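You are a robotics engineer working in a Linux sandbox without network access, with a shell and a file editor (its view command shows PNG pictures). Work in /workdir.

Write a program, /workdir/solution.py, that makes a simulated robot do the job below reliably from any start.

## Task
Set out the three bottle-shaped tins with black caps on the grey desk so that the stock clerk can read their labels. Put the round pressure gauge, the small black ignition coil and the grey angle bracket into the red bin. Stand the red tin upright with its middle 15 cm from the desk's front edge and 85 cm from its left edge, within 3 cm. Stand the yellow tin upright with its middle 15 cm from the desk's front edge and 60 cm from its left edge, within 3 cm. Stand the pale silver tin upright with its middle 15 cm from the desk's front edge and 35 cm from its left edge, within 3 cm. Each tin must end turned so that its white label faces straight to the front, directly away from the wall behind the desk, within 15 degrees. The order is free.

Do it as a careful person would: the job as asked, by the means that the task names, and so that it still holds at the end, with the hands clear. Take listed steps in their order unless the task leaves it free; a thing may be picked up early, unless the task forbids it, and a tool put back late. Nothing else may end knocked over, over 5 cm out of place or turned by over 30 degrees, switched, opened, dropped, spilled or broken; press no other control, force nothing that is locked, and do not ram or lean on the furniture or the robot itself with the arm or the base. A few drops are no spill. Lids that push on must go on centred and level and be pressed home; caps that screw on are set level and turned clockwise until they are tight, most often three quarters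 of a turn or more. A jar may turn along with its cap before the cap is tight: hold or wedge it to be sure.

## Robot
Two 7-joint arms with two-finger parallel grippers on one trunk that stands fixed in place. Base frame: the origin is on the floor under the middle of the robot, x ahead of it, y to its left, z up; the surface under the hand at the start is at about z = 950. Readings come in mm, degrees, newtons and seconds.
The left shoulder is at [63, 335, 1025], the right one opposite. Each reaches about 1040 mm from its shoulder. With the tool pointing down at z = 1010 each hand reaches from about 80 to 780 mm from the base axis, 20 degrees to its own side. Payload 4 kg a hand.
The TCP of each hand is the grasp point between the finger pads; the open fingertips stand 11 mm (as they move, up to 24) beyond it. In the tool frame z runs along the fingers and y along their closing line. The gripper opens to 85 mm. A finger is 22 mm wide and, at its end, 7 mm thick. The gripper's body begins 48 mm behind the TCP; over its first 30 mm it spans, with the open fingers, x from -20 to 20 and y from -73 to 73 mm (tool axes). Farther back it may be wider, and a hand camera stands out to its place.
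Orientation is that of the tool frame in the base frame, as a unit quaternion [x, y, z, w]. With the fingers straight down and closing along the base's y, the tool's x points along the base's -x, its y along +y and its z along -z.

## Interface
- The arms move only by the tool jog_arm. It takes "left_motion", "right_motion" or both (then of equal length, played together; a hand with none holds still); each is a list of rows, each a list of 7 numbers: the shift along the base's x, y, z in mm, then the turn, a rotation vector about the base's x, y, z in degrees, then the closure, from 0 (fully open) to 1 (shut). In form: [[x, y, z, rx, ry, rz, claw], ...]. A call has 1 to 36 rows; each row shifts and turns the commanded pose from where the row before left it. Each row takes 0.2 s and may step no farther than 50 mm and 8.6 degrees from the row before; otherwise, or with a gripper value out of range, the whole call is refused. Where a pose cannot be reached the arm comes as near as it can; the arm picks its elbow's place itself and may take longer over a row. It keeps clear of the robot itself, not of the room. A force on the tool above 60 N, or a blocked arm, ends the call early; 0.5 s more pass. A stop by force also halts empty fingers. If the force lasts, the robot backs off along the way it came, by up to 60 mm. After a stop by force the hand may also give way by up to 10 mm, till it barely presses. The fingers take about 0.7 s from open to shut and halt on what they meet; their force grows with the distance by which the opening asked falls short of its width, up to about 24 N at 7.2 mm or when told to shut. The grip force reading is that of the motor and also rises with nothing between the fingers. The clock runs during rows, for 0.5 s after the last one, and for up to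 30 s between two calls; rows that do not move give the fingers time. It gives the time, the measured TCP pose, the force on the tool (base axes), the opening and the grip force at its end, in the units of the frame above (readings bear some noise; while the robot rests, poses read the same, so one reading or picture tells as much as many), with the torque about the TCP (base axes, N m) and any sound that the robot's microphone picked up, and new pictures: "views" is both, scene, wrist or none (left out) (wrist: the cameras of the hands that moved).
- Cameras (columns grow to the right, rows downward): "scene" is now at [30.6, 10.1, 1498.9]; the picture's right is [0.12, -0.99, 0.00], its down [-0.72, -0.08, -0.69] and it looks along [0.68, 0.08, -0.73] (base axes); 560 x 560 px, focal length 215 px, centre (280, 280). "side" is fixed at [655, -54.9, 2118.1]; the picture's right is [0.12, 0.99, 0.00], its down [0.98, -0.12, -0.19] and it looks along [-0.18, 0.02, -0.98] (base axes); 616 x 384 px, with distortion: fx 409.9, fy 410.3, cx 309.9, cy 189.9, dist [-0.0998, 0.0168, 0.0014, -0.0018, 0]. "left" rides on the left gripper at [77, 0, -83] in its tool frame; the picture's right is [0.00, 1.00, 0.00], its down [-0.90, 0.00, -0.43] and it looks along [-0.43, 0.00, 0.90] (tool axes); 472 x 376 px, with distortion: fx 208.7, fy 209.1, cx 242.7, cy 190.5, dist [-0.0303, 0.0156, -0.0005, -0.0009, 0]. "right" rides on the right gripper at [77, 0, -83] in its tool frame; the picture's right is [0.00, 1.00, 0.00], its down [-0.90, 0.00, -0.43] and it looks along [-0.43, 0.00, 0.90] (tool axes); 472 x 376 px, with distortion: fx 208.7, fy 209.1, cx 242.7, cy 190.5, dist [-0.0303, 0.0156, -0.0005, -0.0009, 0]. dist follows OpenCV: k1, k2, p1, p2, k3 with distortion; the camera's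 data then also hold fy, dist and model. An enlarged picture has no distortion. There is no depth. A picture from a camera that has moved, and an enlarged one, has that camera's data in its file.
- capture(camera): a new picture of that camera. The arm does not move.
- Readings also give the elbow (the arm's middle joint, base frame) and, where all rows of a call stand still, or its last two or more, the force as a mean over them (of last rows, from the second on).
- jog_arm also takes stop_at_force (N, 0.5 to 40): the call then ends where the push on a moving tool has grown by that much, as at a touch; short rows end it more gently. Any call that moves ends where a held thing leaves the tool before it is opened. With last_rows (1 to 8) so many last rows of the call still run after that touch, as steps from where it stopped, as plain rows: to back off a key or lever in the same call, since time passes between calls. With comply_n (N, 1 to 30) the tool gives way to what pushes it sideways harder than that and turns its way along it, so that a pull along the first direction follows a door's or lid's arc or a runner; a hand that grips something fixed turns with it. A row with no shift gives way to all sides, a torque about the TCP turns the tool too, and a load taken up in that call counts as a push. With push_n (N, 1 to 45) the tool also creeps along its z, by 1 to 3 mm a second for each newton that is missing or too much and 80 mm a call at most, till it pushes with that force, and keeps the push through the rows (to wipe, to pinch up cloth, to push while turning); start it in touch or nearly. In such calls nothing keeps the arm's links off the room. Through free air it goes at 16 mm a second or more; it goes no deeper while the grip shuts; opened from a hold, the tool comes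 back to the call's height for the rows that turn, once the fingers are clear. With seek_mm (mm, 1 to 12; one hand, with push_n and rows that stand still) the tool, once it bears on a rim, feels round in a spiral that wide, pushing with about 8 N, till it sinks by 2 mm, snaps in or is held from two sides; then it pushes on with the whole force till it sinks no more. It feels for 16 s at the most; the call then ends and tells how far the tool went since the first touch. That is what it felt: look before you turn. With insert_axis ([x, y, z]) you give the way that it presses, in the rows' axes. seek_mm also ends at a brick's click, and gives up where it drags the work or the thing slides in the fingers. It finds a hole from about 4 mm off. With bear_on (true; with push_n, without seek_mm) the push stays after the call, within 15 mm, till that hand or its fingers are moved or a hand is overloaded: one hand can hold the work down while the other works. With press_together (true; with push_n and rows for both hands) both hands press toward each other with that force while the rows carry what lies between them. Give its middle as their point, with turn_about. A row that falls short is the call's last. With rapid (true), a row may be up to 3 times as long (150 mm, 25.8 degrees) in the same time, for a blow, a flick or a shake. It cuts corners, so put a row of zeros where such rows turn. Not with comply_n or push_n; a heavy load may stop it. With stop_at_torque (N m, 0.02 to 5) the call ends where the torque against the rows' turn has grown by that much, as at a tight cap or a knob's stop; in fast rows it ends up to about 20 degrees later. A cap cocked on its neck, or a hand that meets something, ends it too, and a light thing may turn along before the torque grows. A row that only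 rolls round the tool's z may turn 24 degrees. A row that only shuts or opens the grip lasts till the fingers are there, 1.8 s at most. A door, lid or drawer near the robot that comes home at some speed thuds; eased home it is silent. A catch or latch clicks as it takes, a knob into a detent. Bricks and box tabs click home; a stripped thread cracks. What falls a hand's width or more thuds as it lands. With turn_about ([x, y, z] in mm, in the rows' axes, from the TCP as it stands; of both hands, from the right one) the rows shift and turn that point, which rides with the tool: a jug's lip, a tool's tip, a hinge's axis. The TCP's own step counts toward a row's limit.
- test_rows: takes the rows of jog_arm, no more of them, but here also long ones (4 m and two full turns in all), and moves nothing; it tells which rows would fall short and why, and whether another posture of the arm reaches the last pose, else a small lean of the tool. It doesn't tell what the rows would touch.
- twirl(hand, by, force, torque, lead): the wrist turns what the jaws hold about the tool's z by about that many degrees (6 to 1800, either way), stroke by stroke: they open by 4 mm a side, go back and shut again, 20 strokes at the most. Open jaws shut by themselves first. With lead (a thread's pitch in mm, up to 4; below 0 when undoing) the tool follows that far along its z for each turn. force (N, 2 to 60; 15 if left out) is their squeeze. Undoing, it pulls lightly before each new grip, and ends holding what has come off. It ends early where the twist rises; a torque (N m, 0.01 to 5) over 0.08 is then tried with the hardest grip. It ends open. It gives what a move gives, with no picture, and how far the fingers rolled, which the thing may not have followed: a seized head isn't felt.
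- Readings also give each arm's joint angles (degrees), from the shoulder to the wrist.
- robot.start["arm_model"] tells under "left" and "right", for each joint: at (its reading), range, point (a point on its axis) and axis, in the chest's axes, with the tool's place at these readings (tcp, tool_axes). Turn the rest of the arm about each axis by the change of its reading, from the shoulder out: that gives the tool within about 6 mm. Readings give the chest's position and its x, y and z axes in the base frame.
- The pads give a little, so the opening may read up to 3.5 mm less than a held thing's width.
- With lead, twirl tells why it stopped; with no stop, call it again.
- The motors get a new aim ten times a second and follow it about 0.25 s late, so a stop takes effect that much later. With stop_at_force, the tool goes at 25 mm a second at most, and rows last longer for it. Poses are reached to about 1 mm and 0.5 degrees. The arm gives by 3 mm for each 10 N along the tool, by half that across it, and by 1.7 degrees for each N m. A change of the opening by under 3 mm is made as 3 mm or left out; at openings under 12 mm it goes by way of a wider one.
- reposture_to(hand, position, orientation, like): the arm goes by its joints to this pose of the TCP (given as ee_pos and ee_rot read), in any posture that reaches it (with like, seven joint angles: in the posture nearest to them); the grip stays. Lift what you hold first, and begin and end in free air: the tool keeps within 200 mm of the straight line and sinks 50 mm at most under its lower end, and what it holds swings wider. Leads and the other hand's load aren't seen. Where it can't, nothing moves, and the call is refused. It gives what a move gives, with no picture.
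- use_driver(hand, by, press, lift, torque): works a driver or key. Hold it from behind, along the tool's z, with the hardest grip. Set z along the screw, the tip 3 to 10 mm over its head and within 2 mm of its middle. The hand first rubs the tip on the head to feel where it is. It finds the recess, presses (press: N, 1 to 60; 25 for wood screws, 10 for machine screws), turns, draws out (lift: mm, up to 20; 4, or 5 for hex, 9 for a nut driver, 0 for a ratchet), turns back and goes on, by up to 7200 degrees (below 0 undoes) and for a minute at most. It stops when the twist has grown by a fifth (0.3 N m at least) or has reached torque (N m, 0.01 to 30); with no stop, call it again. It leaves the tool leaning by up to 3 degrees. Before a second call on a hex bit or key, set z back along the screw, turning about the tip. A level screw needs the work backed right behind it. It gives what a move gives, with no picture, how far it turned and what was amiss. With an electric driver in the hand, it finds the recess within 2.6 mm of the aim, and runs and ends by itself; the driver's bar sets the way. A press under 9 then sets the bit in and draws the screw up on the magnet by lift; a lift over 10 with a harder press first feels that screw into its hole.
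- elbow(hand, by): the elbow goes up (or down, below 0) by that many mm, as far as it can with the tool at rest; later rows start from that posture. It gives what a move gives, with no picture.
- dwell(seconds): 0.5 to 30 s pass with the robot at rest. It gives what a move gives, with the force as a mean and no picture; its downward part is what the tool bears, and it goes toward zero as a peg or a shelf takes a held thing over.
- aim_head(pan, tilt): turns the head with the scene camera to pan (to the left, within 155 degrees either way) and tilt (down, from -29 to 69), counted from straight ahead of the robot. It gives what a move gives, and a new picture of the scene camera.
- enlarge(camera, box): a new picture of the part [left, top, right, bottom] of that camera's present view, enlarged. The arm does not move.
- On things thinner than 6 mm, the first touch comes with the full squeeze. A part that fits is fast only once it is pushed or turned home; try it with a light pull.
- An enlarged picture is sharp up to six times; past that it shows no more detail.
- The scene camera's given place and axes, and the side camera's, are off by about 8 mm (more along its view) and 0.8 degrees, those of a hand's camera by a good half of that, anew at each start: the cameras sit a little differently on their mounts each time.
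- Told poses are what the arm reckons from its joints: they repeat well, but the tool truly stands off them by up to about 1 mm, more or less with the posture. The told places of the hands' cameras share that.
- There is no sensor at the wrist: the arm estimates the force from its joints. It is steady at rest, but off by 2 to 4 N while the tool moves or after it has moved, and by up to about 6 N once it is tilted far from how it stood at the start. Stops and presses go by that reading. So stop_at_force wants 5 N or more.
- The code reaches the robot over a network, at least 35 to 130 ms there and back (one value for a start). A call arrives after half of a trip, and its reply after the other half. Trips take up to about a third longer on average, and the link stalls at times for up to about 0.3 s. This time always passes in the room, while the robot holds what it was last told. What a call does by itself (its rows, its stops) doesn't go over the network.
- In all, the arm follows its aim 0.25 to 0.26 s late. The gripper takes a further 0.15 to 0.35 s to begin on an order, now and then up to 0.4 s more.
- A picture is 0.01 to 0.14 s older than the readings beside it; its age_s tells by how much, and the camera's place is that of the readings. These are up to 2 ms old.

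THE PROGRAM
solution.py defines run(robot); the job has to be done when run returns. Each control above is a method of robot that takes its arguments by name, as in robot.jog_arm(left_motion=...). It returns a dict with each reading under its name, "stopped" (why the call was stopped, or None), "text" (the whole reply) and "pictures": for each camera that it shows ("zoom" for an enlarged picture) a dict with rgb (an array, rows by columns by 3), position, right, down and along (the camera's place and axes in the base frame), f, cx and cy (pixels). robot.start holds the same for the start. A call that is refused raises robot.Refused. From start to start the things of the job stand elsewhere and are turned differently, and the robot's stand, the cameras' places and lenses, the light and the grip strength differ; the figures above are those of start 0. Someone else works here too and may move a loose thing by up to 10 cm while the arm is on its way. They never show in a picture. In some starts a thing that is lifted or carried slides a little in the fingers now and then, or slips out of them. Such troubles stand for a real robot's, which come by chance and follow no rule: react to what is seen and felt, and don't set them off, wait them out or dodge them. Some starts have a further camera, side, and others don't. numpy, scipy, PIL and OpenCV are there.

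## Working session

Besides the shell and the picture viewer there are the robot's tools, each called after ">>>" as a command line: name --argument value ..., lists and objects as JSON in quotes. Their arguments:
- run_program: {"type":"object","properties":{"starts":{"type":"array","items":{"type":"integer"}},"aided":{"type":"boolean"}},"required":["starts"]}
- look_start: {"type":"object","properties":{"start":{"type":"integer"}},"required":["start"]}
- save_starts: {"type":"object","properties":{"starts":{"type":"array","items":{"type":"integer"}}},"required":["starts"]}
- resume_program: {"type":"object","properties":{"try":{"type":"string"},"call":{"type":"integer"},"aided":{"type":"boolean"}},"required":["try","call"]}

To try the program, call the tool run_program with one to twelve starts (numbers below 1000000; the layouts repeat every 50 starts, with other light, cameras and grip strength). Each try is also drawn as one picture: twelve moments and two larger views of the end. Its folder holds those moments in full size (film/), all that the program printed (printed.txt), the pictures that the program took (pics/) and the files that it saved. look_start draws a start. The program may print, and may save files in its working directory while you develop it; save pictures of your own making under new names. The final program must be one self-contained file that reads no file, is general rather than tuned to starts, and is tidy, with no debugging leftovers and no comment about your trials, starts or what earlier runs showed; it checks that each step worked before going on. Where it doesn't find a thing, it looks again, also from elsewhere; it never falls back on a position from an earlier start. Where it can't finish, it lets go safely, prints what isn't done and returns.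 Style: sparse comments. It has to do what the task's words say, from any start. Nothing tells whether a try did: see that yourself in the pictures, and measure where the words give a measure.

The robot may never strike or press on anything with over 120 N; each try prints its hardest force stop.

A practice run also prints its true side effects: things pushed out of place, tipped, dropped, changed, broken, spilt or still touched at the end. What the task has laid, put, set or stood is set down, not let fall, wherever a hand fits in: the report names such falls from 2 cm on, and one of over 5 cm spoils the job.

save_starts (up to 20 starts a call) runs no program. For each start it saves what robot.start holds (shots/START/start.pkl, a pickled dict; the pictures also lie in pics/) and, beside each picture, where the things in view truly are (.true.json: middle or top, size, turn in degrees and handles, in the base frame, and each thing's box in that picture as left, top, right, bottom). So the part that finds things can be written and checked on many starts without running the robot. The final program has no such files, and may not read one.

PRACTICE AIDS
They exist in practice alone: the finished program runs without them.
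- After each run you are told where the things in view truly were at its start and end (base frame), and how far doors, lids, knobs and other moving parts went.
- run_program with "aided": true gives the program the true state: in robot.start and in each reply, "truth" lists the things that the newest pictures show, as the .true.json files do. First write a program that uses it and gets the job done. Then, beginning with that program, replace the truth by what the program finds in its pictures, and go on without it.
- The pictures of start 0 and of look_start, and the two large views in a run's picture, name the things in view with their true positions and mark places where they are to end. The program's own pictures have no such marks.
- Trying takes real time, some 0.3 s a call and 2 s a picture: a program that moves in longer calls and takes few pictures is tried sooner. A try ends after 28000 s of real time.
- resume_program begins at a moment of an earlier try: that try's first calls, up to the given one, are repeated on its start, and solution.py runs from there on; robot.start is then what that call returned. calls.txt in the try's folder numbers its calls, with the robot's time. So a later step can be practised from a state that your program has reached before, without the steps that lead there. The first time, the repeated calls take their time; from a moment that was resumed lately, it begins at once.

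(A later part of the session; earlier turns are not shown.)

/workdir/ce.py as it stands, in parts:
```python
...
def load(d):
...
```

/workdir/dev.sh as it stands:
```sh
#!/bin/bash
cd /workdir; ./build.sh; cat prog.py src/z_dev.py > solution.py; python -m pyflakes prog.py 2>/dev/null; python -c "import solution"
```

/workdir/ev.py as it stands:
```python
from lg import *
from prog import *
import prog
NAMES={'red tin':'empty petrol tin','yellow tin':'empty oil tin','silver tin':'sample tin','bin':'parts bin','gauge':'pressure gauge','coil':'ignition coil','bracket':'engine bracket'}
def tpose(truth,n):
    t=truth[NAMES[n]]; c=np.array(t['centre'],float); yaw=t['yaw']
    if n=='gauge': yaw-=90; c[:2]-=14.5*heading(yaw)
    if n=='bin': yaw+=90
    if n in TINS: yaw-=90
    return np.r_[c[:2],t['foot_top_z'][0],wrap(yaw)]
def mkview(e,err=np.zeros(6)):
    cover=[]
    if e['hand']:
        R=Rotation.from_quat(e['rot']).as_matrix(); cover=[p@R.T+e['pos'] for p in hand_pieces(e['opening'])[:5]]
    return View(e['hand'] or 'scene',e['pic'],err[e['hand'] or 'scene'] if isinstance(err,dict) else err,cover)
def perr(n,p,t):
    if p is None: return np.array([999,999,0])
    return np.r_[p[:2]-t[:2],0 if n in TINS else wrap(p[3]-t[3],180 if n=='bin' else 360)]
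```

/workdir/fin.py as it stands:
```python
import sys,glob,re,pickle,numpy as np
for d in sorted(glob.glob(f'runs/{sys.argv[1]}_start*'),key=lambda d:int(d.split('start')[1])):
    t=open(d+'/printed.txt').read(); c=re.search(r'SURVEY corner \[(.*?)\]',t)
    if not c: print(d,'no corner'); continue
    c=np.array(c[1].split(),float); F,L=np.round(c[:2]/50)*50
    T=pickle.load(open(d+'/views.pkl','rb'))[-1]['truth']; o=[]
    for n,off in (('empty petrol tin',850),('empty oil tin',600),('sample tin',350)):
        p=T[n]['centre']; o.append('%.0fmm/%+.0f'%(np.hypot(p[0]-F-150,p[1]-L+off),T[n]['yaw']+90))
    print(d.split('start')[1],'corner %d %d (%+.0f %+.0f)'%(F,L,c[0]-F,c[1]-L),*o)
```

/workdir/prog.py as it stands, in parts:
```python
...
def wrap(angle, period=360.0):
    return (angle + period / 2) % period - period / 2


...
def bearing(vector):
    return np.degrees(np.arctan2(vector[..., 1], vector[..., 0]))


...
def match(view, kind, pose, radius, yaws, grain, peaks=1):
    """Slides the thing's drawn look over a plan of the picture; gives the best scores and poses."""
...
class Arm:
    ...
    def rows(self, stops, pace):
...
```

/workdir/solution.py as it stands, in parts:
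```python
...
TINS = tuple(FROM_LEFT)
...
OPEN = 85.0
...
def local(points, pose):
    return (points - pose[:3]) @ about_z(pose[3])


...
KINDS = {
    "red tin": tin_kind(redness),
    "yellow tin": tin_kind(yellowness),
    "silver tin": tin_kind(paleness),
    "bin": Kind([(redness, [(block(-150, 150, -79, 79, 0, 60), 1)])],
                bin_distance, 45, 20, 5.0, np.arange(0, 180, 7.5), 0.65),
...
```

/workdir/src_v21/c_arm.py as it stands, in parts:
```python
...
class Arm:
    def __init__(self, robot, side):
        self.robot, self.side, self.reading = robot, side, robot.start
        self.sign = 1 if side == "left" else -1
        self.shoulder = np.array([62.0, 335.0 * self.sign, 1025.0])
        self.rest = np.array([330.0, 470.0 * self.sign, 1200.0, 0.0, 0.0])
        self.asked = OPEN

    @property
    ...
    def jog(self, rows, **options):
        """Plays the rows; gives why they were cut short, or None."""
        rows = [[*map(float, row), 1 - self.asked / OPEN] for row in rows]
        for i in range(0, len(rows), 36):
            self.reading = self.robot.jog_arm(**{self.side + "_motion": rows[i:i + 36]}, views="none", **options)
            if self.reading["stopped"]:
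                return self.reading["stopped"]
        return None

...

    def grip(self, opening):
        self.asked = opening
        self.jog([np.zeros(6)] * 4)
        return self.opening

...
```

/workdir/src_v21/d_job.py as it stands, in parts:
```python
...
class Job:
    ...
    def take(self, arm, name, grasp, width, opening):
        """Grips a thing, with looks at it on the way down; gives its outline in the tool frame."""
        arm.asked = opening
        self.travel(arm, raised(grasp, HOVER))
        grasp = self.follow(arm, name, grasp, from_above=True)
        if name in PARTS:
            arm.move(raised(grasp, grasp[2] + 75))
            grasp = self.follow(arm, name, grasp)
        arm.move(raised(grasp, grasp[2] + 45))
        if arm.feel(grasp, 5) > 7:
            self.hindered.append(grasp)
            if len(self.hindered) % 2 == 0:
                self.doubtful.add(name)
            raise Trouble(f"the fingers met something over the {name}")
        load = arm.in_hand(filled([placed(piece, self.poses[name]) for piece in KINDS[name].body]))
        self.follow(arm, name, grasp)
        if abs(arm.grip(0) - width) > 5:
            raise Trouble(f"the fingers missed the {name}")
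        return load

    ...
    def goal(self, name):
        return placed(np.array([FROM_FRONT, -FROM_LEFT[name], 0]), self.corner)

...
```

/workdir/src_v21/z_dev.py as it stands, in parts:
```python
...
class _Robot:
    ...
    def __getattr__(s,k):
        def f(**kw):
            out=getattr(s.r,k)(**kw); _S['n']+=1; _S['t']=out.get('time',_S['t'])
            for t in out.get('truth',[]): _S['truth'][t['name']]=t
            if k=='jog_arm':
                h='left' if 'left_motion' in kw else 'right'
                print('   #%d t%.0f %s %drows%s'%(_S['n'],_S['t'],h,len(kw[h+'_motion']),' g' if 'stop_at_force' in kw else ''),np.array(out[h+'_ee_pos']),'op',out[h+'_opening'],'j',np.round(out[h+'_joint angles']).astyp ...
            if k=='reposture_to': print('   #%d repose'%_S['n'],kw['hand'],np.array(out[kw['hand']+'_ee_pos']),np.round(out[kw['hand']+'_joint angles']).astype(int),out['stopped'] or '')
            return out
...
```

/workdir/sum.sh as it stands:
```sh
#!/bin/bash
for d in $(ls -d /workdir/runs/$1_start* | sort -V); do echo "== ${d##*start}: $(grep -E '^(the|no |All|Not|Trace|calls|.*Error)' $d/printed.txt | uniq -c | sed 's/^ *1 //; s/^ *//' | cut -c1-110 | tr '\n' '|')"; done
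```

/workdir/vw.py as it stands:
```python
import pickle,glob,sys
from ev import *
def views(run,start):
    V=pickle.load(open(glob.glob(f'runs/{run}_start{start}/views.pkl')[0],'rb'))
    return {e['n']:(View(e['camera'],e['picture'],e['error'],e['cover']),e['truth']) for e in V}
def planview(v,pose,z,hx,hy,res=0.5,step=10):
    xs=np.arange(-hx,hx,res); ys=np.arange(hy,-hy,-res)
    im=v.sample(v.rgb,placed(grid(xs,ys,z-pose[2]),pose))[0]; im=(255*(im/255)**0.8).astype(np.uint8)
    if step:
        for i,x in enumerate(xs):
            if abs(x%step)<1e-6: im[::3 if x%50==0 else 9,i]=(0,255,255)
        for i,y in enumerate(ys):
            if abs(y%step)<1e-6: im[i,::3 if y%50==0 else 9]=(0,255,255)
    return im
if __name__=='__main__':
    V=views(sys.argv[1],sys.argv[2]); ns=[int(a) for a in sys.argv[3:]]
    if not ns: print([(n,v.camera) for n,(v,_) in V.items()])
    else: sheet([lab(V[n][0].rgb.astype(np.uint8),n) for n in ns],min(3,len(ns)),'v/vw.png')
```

View /workdir/v/vw.png

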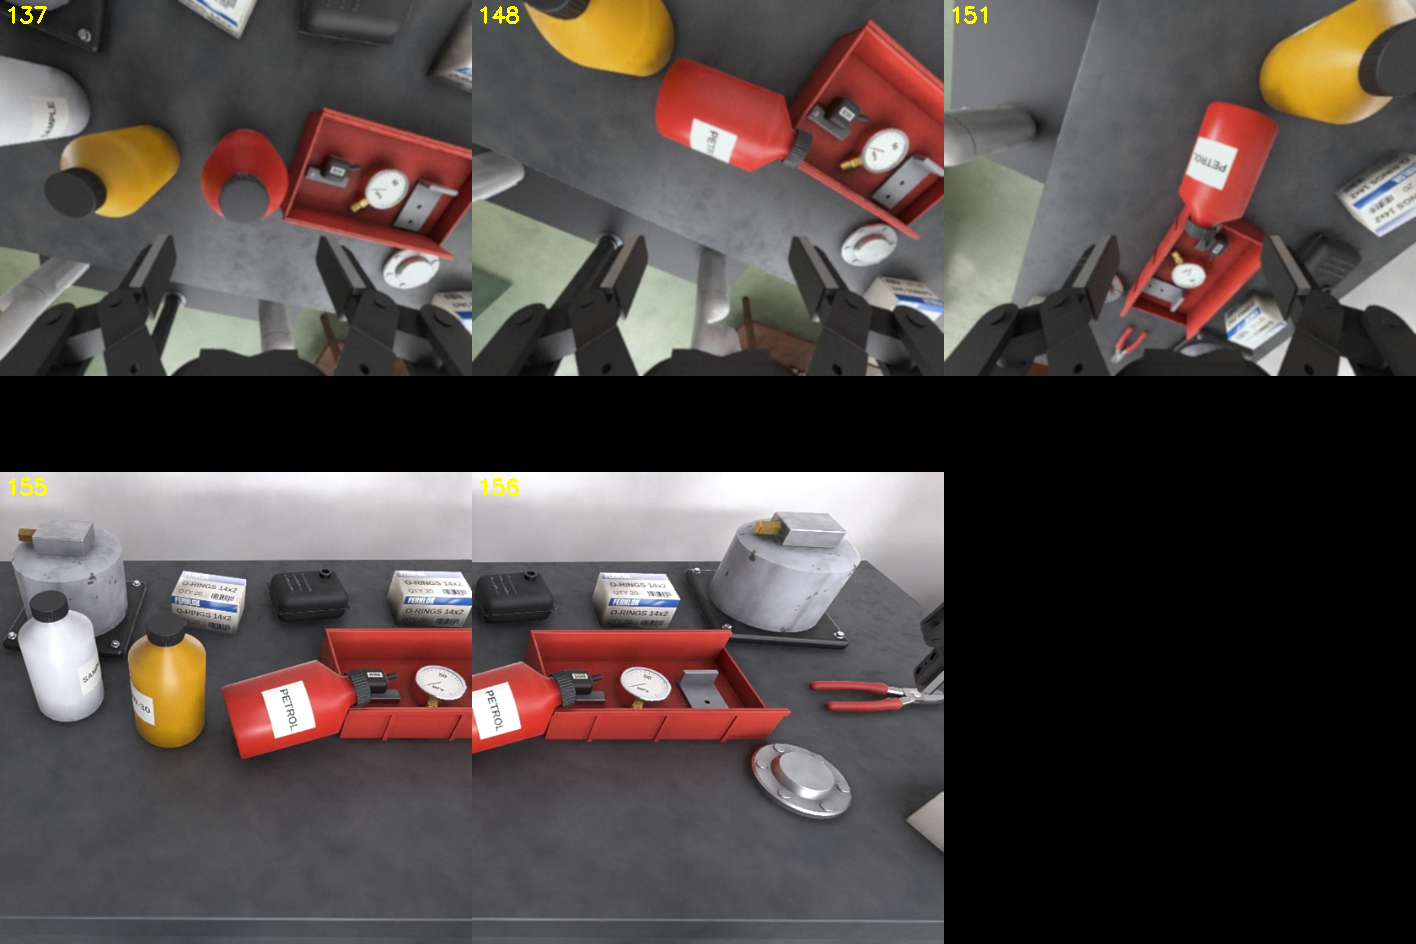

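```bash
cd /workdir; cat > ts.py <<'E'
from vw import *
import re,os,sys
for f in sorted(glob.glob(f'runs/{sys.argv[1]}_start*/printed.txt')):
    L=open(f).read().splitlines(); hist=[]; V=None
    for l in L:
        m=re.match(r'   #(\d+) t(\d+) (\w+) (\d+)rows( g)? \[(.*?)\] op ([\d.]+) j \[.*?\] ?(.*)',l)
        if m: hist.append((int(m[1]),int(m[2]),int(m[4]),bool(m[5]),np.array(m[6].split(),float),float(m[7]),m[8].strip()))
        m=re.match(r'the (\w+ tin) slipped',l)
        if m:
            V=V or pickle.load(open(f[:-11]+'views.pkl','rb'))
            g=[h for h in hist if 40<h[5]<50 and h[2]==4][-1]; ev=[h for h in hist if h[0]>g[0] and h[6]][0]
            a=[e for e in V if e['n']<g[0]][-1]; b=[e for e in V if e['n']>ev[0]][0]
            ta,tb=(e['truth'][NAMES[m[1]]] for e in (a,b)); d=ev[4][:2]-g[4][:2]; u=d/max(np.linalg.norm(d),1e-6)
            mv=np.array(tb['centre'][:2])-ta['centre'][:2]; cl=np.array(a['picture']['right'])[:2]
            print(f[5:-12],m[1],ev[6][:6],'hand went %.0f tin along %.0f across %.0f yaw %+.0f tilt %s op %.0f angle to closing %.0f'%(np.linalg.norm(d),mv@u,u[0]*mv[1]-u[1]*mv[0],wrap(tb['yaw']-ta['yaw']),tb.get('tilt'),ev[5],abs(wrap(bearing(u)-bearing(cl),180))))
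E
python ts.py '0[12][0-9]'; python - <<'E'
import pickle
V=pickle.load(open('/workdir/runs/022_start124/views.pkl','rb')); print(V[0]['truth']['empty petrol tin'],V[0]['truth']['sample tin cap'])
E
grep -i -m3 'left the' runs/022_start124/calls.txt | cut -c1-300; sed -n 142,145p runs/022_start124/calls.txt | cut -c1-250
```

```text
010_start9 silver tin row 10 hand went 119 tin along 115 across 24 yaw -15 tilt 0 op 4 angle to closing 17
013_start26 yellow tin row 5  hand went 0 tin along 1 across -0 yaw +1 tilt 0 op 32 angle to closing 4
017_start61 yellow tin row 5  hand went 56 tin along -4 across 2 yaw -9 tilt 0 op 17 angle to closing 70
017_start62 red tin row 12 hand went 109 tin along 90 across 3 yaw -53 tilt 0 op 0 angle to closing 63
017_start66 red tin row 4  hand went 48 tin along 0 across -3 yaw +4 tilt 0 op 26 angle to closing 74
017_start66 silver tin row 4  hand went 41 tin along -0 across 1 yaw +1 tilt 0 op 0 angle to closing 79
017_start70 silver tin row 5  hand went 69 tin along 3 across -4 yaw +3 tilt 0 op 0 angle to closing 81
017_start70 silver tin row 8  hand went 36 tin along 26 across -1 yaw -25 tilt 0 op 29 angle to closing 48
019_start101 red tin row 4  hand went 2 tin along -2 across 2 yaw +1 tilt 0 op 34 angle to closing 39
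019_start101 yellow tin row 5  hand went 68 tin along 1 across -1 yaw -5 tilt 0 op 15 angle to closing 78
019_start101 yellow tin row 5  hand went 1 tin along -5 across 3 yaw +5 tilt 0 op 25 angle to closing 55
020_start109 silver tin row 5  hand went 1 tin along -1 across -1 yaw +2 tilt 0 op 13 angle to closing 53
020_start109 silver tin row 5  hand went 1 tin along 3 across -0 yaw +2 tilt 0 op 23 angle to closing 14
022_start122 red tin row 4  hand went 41 tin along -4 across 5 yaw -2 tilt 0 op 30 angle to closing 89
022_start122 red tin row 4  hand went 1 tin along -4 across 4 yaw -4 tilt 0 op 28 angle to closing 30
022_start123 red tin row 9  hand went 158 tin along 150 across -0 yaw -1 tilt 0 op 25 angle to closing 88
022_start124 red tin row 6  hand went 83 tin along 61 across 5 yaw -37 tilt 78 op 0 angle to closing 83
022_start124 silver tin row 5  hand went 45 tin along -0 across 8 yaw -6 tilt 0 op 0 angle to closing 71
022_start126 red tin row 9  hand went 165 tin along 110 across 3 yaw -6 tilt 0 op 25 angle to closing 88
{'name': 'empty petrol tin', 'centre': [553.0, -110.0, 1036.0], 'size': [96.0, 96.0, 172.0], 'yaw': -121.0, 'tilt': 0, 'foot_top_z': [950.0, 1122.0]} {'name': 'sample tin cap', 'centre': [566.0, 189.0, 1116.0], 'size': [45.0, 45.0, 18.0], 'yaw': -16.0, 'tilt': 0, 'foot_top_z': [1107.0, 1125.0]}
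142 303.7 s jog_arm
143 305.0 s jog_arm
144 307.2 s jog_arm
145 308.4 s jog_arm
```

```bash
cd /workdir; python - <<'E'
s=open('src/c_arm.py').read()
s=s.replace("        self.asked = OPEN\n","        self.asked, self.narrowest = OPEN, 0.0\n")
s=s.replace("1 - self.asked / OPEN]","1 - max(self.asked, self.narrowest) / OPEN]")
s=s.replace('''    def grip(self, opening):
        self.asked = opening
''','''    def grip(self, opening, narrowest=0.0):
        self.asked, self.narrowest = opening, narrowest
''')
open('src/c_arm.py','w').write(s)
s=open('src/d_job.py').read()
s=s.replace('''        if abs(arm.grip(0) - width) > 5:
''','''        # A tin is held gently: fingers that snap shut could flick it over if it slips.
        narrowest = width - 4 if name in TINS else 0
        if not max(narrowest + 2, width - 5) < arm.grip(0, narrowest) < width + 5:
''')
open('src/d_job.py','w').write(s)
s=open('src/z_dev.py').read()
s=s.replace("out.get('sound',''))","out.get('sound',''),'gf',out[h+'_grip_force'])")
open('src/z_dev.py','w').write(s)
E
./dev.sh; cat >> solution.py <<'E'
_stow2 = Job.stow
Job.stow = lambda s, n: _stow2(s, n) if any(KINDS[n].distance(local(s.goal(t) + (0, 0, 5), s.poses[n])) < 75 for t in TINS) else True
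E
```

```text
(no output)
```

>>> run_program --starts '[124,101,122,114,109,66]' --aided true

```text
start 124: the program ran to its end; ended at 303 s after 147 calls; force stops 0; side effects: none; picture: runs/023_start124/film.png
truly, at the start (base frame, mm): pressure gauge middle [317.0, -76.0, 963.0], turned -146.0 degrees; parts bin middle [570.0, -338.0, 980.0], turned 0.0 degrees; ignition coil middle [342.0, -344.0, 966.0], turned -52.0 degrees; engine bracket middle [367.0, 104.0, 965.0], turned 71.0 degrees; empty petrol tin middle [553.0, -110.0, 1036.0], turned -121.0 degrees; grey desk top [600.0, -110.0, 950.0], turned -90.0 degrees; empty oil tin middle [520.0, 42.0, 1036.0], turned -147.0 degrees; sample tin middle [566.0, 189.0, 1036.0], turned -16.0 degrees; empty oil tin cap middle [520.0, 42.0, 1116.0], turned -147.0 degrees; empty petrol tin cap middle [553.0, -110.0, 1116.0], turned -121.0 degrees; sample tin cap middle [566.0, 189.0, 1116.0], turned -16.0 degrees; end cover middle [422.0, -491.0, 962.0], turned -114.0 degrees; pump body middle [758.0, 207.0, 1035.0], turned -97.0 degrees; seal box middle [763.0, -17.0, 980.0], turned -104.0 degrees; silencer middle [785.0, -188.0, 977.0], turned -83.0 degrees
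truly, at the end (base frame, mm): pressure gauge middle [557.0, -337.0, 967.0], turned -120.0 degrees; parts bin middle [570.0, -338.0, 980.0], turned 0.0 degrees; ignition coil middle [342.0, -344.0, 966.0], turned -52.0 degrees; engine bracket middle [550.0, -427.0, 969.0], turned -1.0 degrees; empty petrol tin middle [400.0, -153.0, 1036.0], turned -88.0 degrees; grey desk top [600.0, -110.0, 950.0], turned -90.0 degrees; empty oil tin middle [400.0, 97.0, 1036.0], turned -89.0 degrees; sample tin middle [404.0, 345.0, 1036.0], turned -93.0 degrees; sample tin cap middle [404.0, 345.0, 1116.0], turned -93.0 degrees; end cover middle [422.0, -491.0, 962.0], turned -114.0 degrees; seal box middle [351.0, -653.0, 980.0], turned -71.0 degrees; empty petrol tin cap middle [400.0, -153.0, 1116.0], turned -88.0 degrees; pliers middle [557.0, -685.0, 958.0], turned -91.0 degrees; empty oil tin cap middle [400.0, 97.0, 1116.0], turned -89.0 degrees; rucksack middle [703.0, 540.0, 1169.0], turned -80.0 degrees

start 101: the program ran to its end; ended at 465 s after 246 calls; force stops 0; side effects: none; picture: runs/023_start101/film.png
truly, at the start (base frame, mm): pressure gauge middle [326.0, -157.0, 963.0], turned -169.0 degrees; parts bin middle [643.0, -380.0, 980.0], turned 0.0 degrees; ignition coil middle [294.0, -403.0, 966.0], turned 34.0 degrees; engine bracket middle [415.0, 53.0, 965.0], turned -13.0 degrees; empty petrol tin middle [616.0, -140.0, 1036.0], turned -10.0 degrees; grey desk top [600.0, -110.0, 950.0], turned -90.0 degrees; empty oil tin middle [592.0, 35.0, 1036.0], turned 56.0 degrees; sample tin middle [635.0, 225.0, 1036.0], turned 84.0 degrees; empty oil tin cap middle [592.0, 35.0, 1116.0], turned 56.0 degrees; empty petrol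 tin cap middle [616.0, -140.0, 1116.0], turned -10.0 degrees; sample tin cap middle [635.0, 225.0, 1116.0], turned 84.0 degrees; end cover middle [496.0, -533.0, 962.0], turned -114.0 degrees
truly, at the end (base frame, mm): pressure gauge middle [631.0, -376.0, 967.0], turned -120.0 degrees; parts bin middle [643.0, -380.0, 980.0], turned 0.0 degrees; ignition coil middle [294.0, -403.0, 966.0], turned 34.0 degrees; engine bracket middle [623.0, -469.0, 969.0], turned 0.0 degrees; empty petrol tin middle [402.0, -153.0, 1036.0], turned -85.0 degrees; grey desk top [600.0, -110.0, 950.0], turned -90.0 degrees; empty oil tin middle [403.0, 97.0, 1036.0], turned -90.0 degrees; sample tin middle [404.0, 347.0, 1036.0], turned -90.0 degrees; sample tin cap middle [404.0, 347.0, 1116.0], turned -90.0 degrees; end cover middle [496.0, -533.0, 962.0], turned -114.0 degrees; seal box middle [424.0, -695.0, 980.0], turned -71.0 degrees; empty petrol tin cap middle [402.0, -153.0, 1116.0], turned -85.0 degrees; empty oil tin cap middle [403.0, 97.0, 1116.0], turned -90.0 degrees

start 122: the program ran to its end; ended at 313 s after 147 calls; force stops 0; side effects: none; picture: runs/023_start122/film.png
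truly, at the start (base frame, mm): pressure gauge middle [347.0, -252.0, 963.0], turned -112.0 degrees; parts bin middle [620.0, -343.0, 980.0], turned 0.0 degrees; ignition coil middle [474.0, -300.0, 966.0], turned -7.0 degrees; engine bracket middle [344.0, 27.0, 965.0], turned 29.0 degrees; empty petrol tin middle [587.0, -89.0, 1036.0], turned 140.0 degrees; grey desk top [650.0, -110.0, 950.0], turned -90.0 degrees; empty oil tin middle [582.0, 140.0, 1036.0], turned -133.0 degrees; sample tin middle [564.0, 298.0, 1036.0], turned 86.0 degrees; empty oil tin cap middle [582.0, 140.0, 1116.0], turned -133.0 degrees; sample tin cap middle [564.0, 298.0, 1116.0], turned 86.0 degrees; empty petrol tin cap middle [587.0, -89.0, 1116.0], turned 140.0 degrees; end cover middle [472.0, -496.0, 962.0], turned -114.0 degrees
truly, at the end (base frame, mm): pressure gauge middle [347.0, -252.0, 963.0], turned -112.0 degrees; parts bin middle [620.0, -343.0, 980.0], turned 0.0 degrees; ignition coil middle [474.0, -300.0, 966.0], turned -7.0 degrees; engine bracket middle [344.0, 27.0, 965.0], turned 29.0 degrees; empty petrol tin middle [449.0, -152.0, 1036.0], turned -91.0 degrees; grey desk top [650.0, -110.0, 950.0], turned -90.0 degrees; empty oil tin middle [449.0, 98.0, 1036.0], turned -90.0 degrees; sample tin middle [451.0, 347.0, 1036.0], turned -89.0 degrees; sample tin cap middle [451.0, 347.0, 1116.0], turned -89.0 degrees; end cover middle [472.0, -496.0, 962.0], turned -114.0 degrees; seal box middle [401.0, -657.0, 980.0], turned -71.0 degrees; empty petrol tin cap middle [449.0, -152.0, 1116.0], turned -91.0 degrees; empty oil tin cap middle [449.0, 98.0, 1116.0], turned -90.0 degrees; pliers middle [607.0, -690.0, 958.0], turned -91.0 degrees; rucksack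 middle [753.0, 535.0, 1169.0], turned -80.0 degrees

start 114: the program ran to its end; ended at 402 s after 211 calls; force stops 0; side effects: none; picture: runs/023_start114/film.png
truly, at the start (base frame, mm): pressure gauge middle [571.0, -351.0, 963.0], turned 107.0 degrees; parts bin middle [722.0, -330.0, 980.0], turned 0.0 degrees; ignition coil middle [397.0, -359.0, 966.0], turned 6.0 degrees; engine bracket middle [500.0, -123.0, 965.0], turned -179.0 degrees; empty petrol tin middle [703.0, -93.0, 1036.0], turned 34.0 degrees; grey desk top [700.0, -60.0, 950.0], turned -90.0 degrees; empty oil tin middle [680.0, 104.0, 1036.0], turned -59.0 degrees; sample tin middle [671.0, 235.0, 1036.0], turned 180.0 degrees; seal box middle [503.0, -645.0, 980.0], turned -71.0 degrees; empty oil tin cap middle [680.0, 104.0, 1116.0], turned -59.0 degrees; sample tin cap middle [671.0, 235.0, 1116.0], turned 180.0 degrees; empty petrol tin cap middle [703.0, -93.0, 1116.0], turned 34.0 degrees; end cover middle [574.0, -483.0, 962.0], turned -114.0 degrees
truly, at the end (base frame, mm): pressure gauge middle [571.0, -351.0, 963.0], turned 107.0 degrees; parts bin middle [722.0, -330.0, 980.0], turned 0.0 degrees; ignition coil middle [397.0, -359.0, 966.0], turned 6.0 degrees; engine bracket middle [724.0, -404.0, 969.0], turned 121.0 degrees; empty petrol tin middle [496.0, -103.0, 1036.0], turned -91.0 degrees; grey desk top [700.0, -60.0, 950.0], turned -90.0 degrees; empty oil tin middle [501.0, 145.0, 1036.0], turned -92.0 degrees; sample tin middle [501.0, 397.0, 1036.0], turned -89.0 degrees; sample tin cap middle [501.0, 397.0, 1116.0], turned -89.0 degrees; seal box middle [503.0, -645.0, 980.0], turned -71.0 degrees; end cover middle [574.0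, -483.0, 962.0], turned -114.0 degrees; empty oil tin cap middle [501.0, 145.0, 1116.0], turned -92.0 degrees; empty petrol tin cap middle [496.0, -103.0, 1116.0], turned -91.0 degrees

start 109: the program ran to its end; ended at 379 s after 196 calls; force stops 0; side effects: none; picture: runs/023_start109/film.png
truly, at the start (base frame, mm): pressure gauge middle [397.0, -180.0, 963.0], turned -104.0 degrees; parts bin middle [551.0, -350.0, 980.0], turned 87.0 degrees; ignition coil middle [357.0, -509.0, 966.0], turned 149.0 degrees; engine bracket middle [487.0, -36.0, 965.0], turned 73.0 degrees; empty petrol tin middle [645.0, -86.0, 1036.0], turned -168.0 degrees; grey desk top [600.0, -110.0, 950.0], turned -90.0 degrees; empty oil tin middle [645.0, 58.0, 1036.0], turned -101.0 degrees; sample tin middle [607.0, 221.0, 1036.0], turned 159.0 degrees; sample tin cap middle [607.0, 221.0, 1116.0], turned 159.0 degrees; empty oil tin cap middle [645.0, 58.0, 1116.0], turned -101.0 degrees; empty petrol tin cap middle [645.0, -86.0, 1116.0], turned -168.0 degrees; end cover middle [512.0, -533.0, 962.0], turned -114.0 degrees
truly, at the end (base frame, mm): pressure gauge middle [546.0, -344.0, 967.0], turned -164.0 degrees; parts bin middle [551.0, -350.0, 980.0], turned 87.0 degrees; ignition coil middle [357.0, -509.0, 966.0], turned 149.0 degrees; engine bracket middle [487.0, -36.0, 965.0], turned 73.0 degrees; empty petrol tin middle [399.0, -151.0, 1036.0], turned -93.0 degrees; grey desk top [600.0, -110.0, 950.0], turned -90.0 degrees; empty oil tin middle [397.0, 100.0, 1036.0], turned -91.0 degrees; sample tin middle [399.0, 351.0, 1036.0], turned -93.0 degrees; sample tin cap middle [399.0, 351.0, 1116.0], turned -93.0 degrees; end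 cover middle [512.0, -533.0, 962.0], turned -114.0 degrees; seal box middle [441.0, -695.0, 980.0], turned -71.0 degrees; empty petrol tin cap middle [399.0, -151.0, 1116.0], turned -93.0 degrees; empty oil tin cap middle [397.0, 100.0, 1116.0], turned -91.0 degrees

start 66: the program ran to its end; ended at 440 s after 220 calls; force stops 0; side effects: none; picture: runs/023_start66/film.png
truly, at the start (base frame, mm): pressure gauge middle [477.0, -202.0, 963.0], turned 70.0 degrees; parts bin middle [633.0, -380.0, 980.0], turned 0.0 degrees; ignition coil middle [436.0, -309.0, 966.0], turned 4.0 degrees; engine bracket middle [455.0, 137.0, 965.0], turned -167.0 degrees; empty petrol tin middle [603.0, -53.0, 1036.0], turned 101.0 degrees; grey desk top [700.0, -110.0, 950.0], turned -90.0 degrees; empty oil tin middle [571.0, 85.0, 1036.0], turned -173.0 degrees; sample tin middle [614.0, 216.0, 1036.0], turned 4.0 degrees; empty oil tin cap middle [571.0, 85.0, 1116.0], turned -173.0 degrees; empty petrol tin cap middle [603.0, -53.0, 1116.0], turned 101.0 degrees; sample tin cap middle [614.0, 216.0, 1116.0], turned 4.0 degrees; end cover middle [486.0, -533.0, 962.0], turned -114.0 degrees
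truly, at the end (base frame, mm): pressure gauge middle [623.0, -384.0, 967.0], turned -62.0 degrees; parts bin middle [633.0, -380.0, 980.0], turned 0.0 degrees; ignition coil middle [436.0, -309.0, 966.0], turned 4.0 degrees; engine bracket middle [658.0, -465.0, 969.0], turned -180.0 degrees; empty petrol tin middle [498.0, -149.0, 1036.0], turned -87.0 degrees; grey desk top [700.0, -110.0, 950.0], turned -90.0 degrees; empty oil tin middle [501.0, 101.0, 1036.0], turned -93.0 degrees; sample tin middle [500.0, 351.0, 1036.0], turned -93.0 degrees; sample tin cap middle [500.0, 351.0, 1116.0], turned -93.0 degrees; end cover middle [486.0, -533.0, 962.0], turned -114.0 degrees; seal box middle [414.0, -695.0, 980.0], turned -71.0 degrees; empty petrol tin cap middle [498.0, -149.0, 1116.0], turned -87.0 degrees; empty oil tin cap middle [501.0, 101.0, 1116.0], turned -93.0 degrees; pliers middle [620.0, -727.0, 958.0], turned -91.0 degrees
```

```bash
cd /workdir; ./sum.sh 023 | cut -c1-400; python fin.py 023; python ts.py 023; for d in runs/023_start*; do grep -E ' op 4[0-9]' $d/printed.txt | grep -v 'rows g' | tail -3 | sed 's/ j \[[^]]*\]//' | cut -c1-100; done
```

```text
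== 66: All done.|calls 220 time 439.6 cpu 76|
== 101: All done.|calls 246 time 464.8 cpu 73|
== 109: All done.|calls 196 time 378.8 cpu 69|
== 114: the silver tin slipped out of the fingers|All done.|calls 211 time 401.4 cpu 71|
== 122: All done.|calls 147 time 312.4 cpu 64|
== 124: All done.|calls 147 time 302.4 cpu 73|
66 corner 350 700 (+2 +2) 2mm/+3 1mm/-3 1mm/-3
101 corner 250 700 (+6 -2) 4mm/+5 4mm/+0 5mm/+0
109 corner 250 700 (+0 +1) 1mm/-3 3mm/-1 1mm/-3
114 corner 350 750 (-3 -4) 5mm/-1 5mm/-2 3mm/+1
122 corner 300 700 (+3 -2) 2mm/-1 2mm/+0 3mm/+1
124 corner 250 700 (+5 -3) 3mm/+2 3mm/+1 6mm/-3
023_start114 silver tin row 8  hand went 120 tin along 77 across 20 yaw -1 tilt 0 op 41 angle to closing 79
   #235 t452 left 4rows [ 403.9  346.6 1127.6] op 44.9    gf 17.4
   #236 t455 left 8rows [ 403.4  348.  1157.9] op 44.9    gf 17.4
   #238 t459 left 4rows [ 405.   346.9 1127.8] op 44.5    gf 36.2
   #186 t366 right 4rows [ 400.1 -149.6 1128.4] op 44.8    gf 10.0
   #187 t368 right 4rows [ 398.5 -149.4 1157.5] op 44.8    gf 10.3
   #189 t372 right 4rows [ 399.1 -149.2 1129.1] op 44.8    gf 25.6
   #200 t389 left 4rows [ 498.7  398.2 1127.7] op 44.9    gf 10.5
   #201 t391 left 7rows [ 498.8  396.2 1158.2] op 44.9    gf 11.1
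   #203 t395 left 4rows [ 498.6  396.3 1127.9] op 44.9    gf 28.6
   #137 t300 right 4rows [ 448.9 -152.2 1128.1] op 44.9    gf 13.8
   #138 t301 right 4rows [ 449.4 -152.8 1158.4] op 44.9    gf 13.9
   #140 t305 right 4rows [ 449.1 -152.3 1128. ] op 44.9    gf 24.6
   #136 t285 left 4rows [ 566.3  187.4 1127.9] op 44.9    gf 16.1
   #137 t290 left 23rows [ 403.2  346.7 1158. ] op 44.9    gf 16.5
   #139 t295 left 4rows [ 402.8  344.7 1128.3] op 44.9    gf 28.5
   #209 t424 left 36rows [ 482.6  359.9 1158. ] op 44.9    gf 14.3
   #210 t426 left 7rows [ 501.5  350.3 1157.7] op 44.9    gf 14.2
   #212 t431 left 4rows [ 501.4  351.4 1128.3] op 44.9    gf 37.0
```

```bash
cd /workdir; ./dev.sh; cp -r src src_v23; awk 'length>120' prog.py | wc -l; grep -c _stow2 solution.py
```

```text
0
0
```

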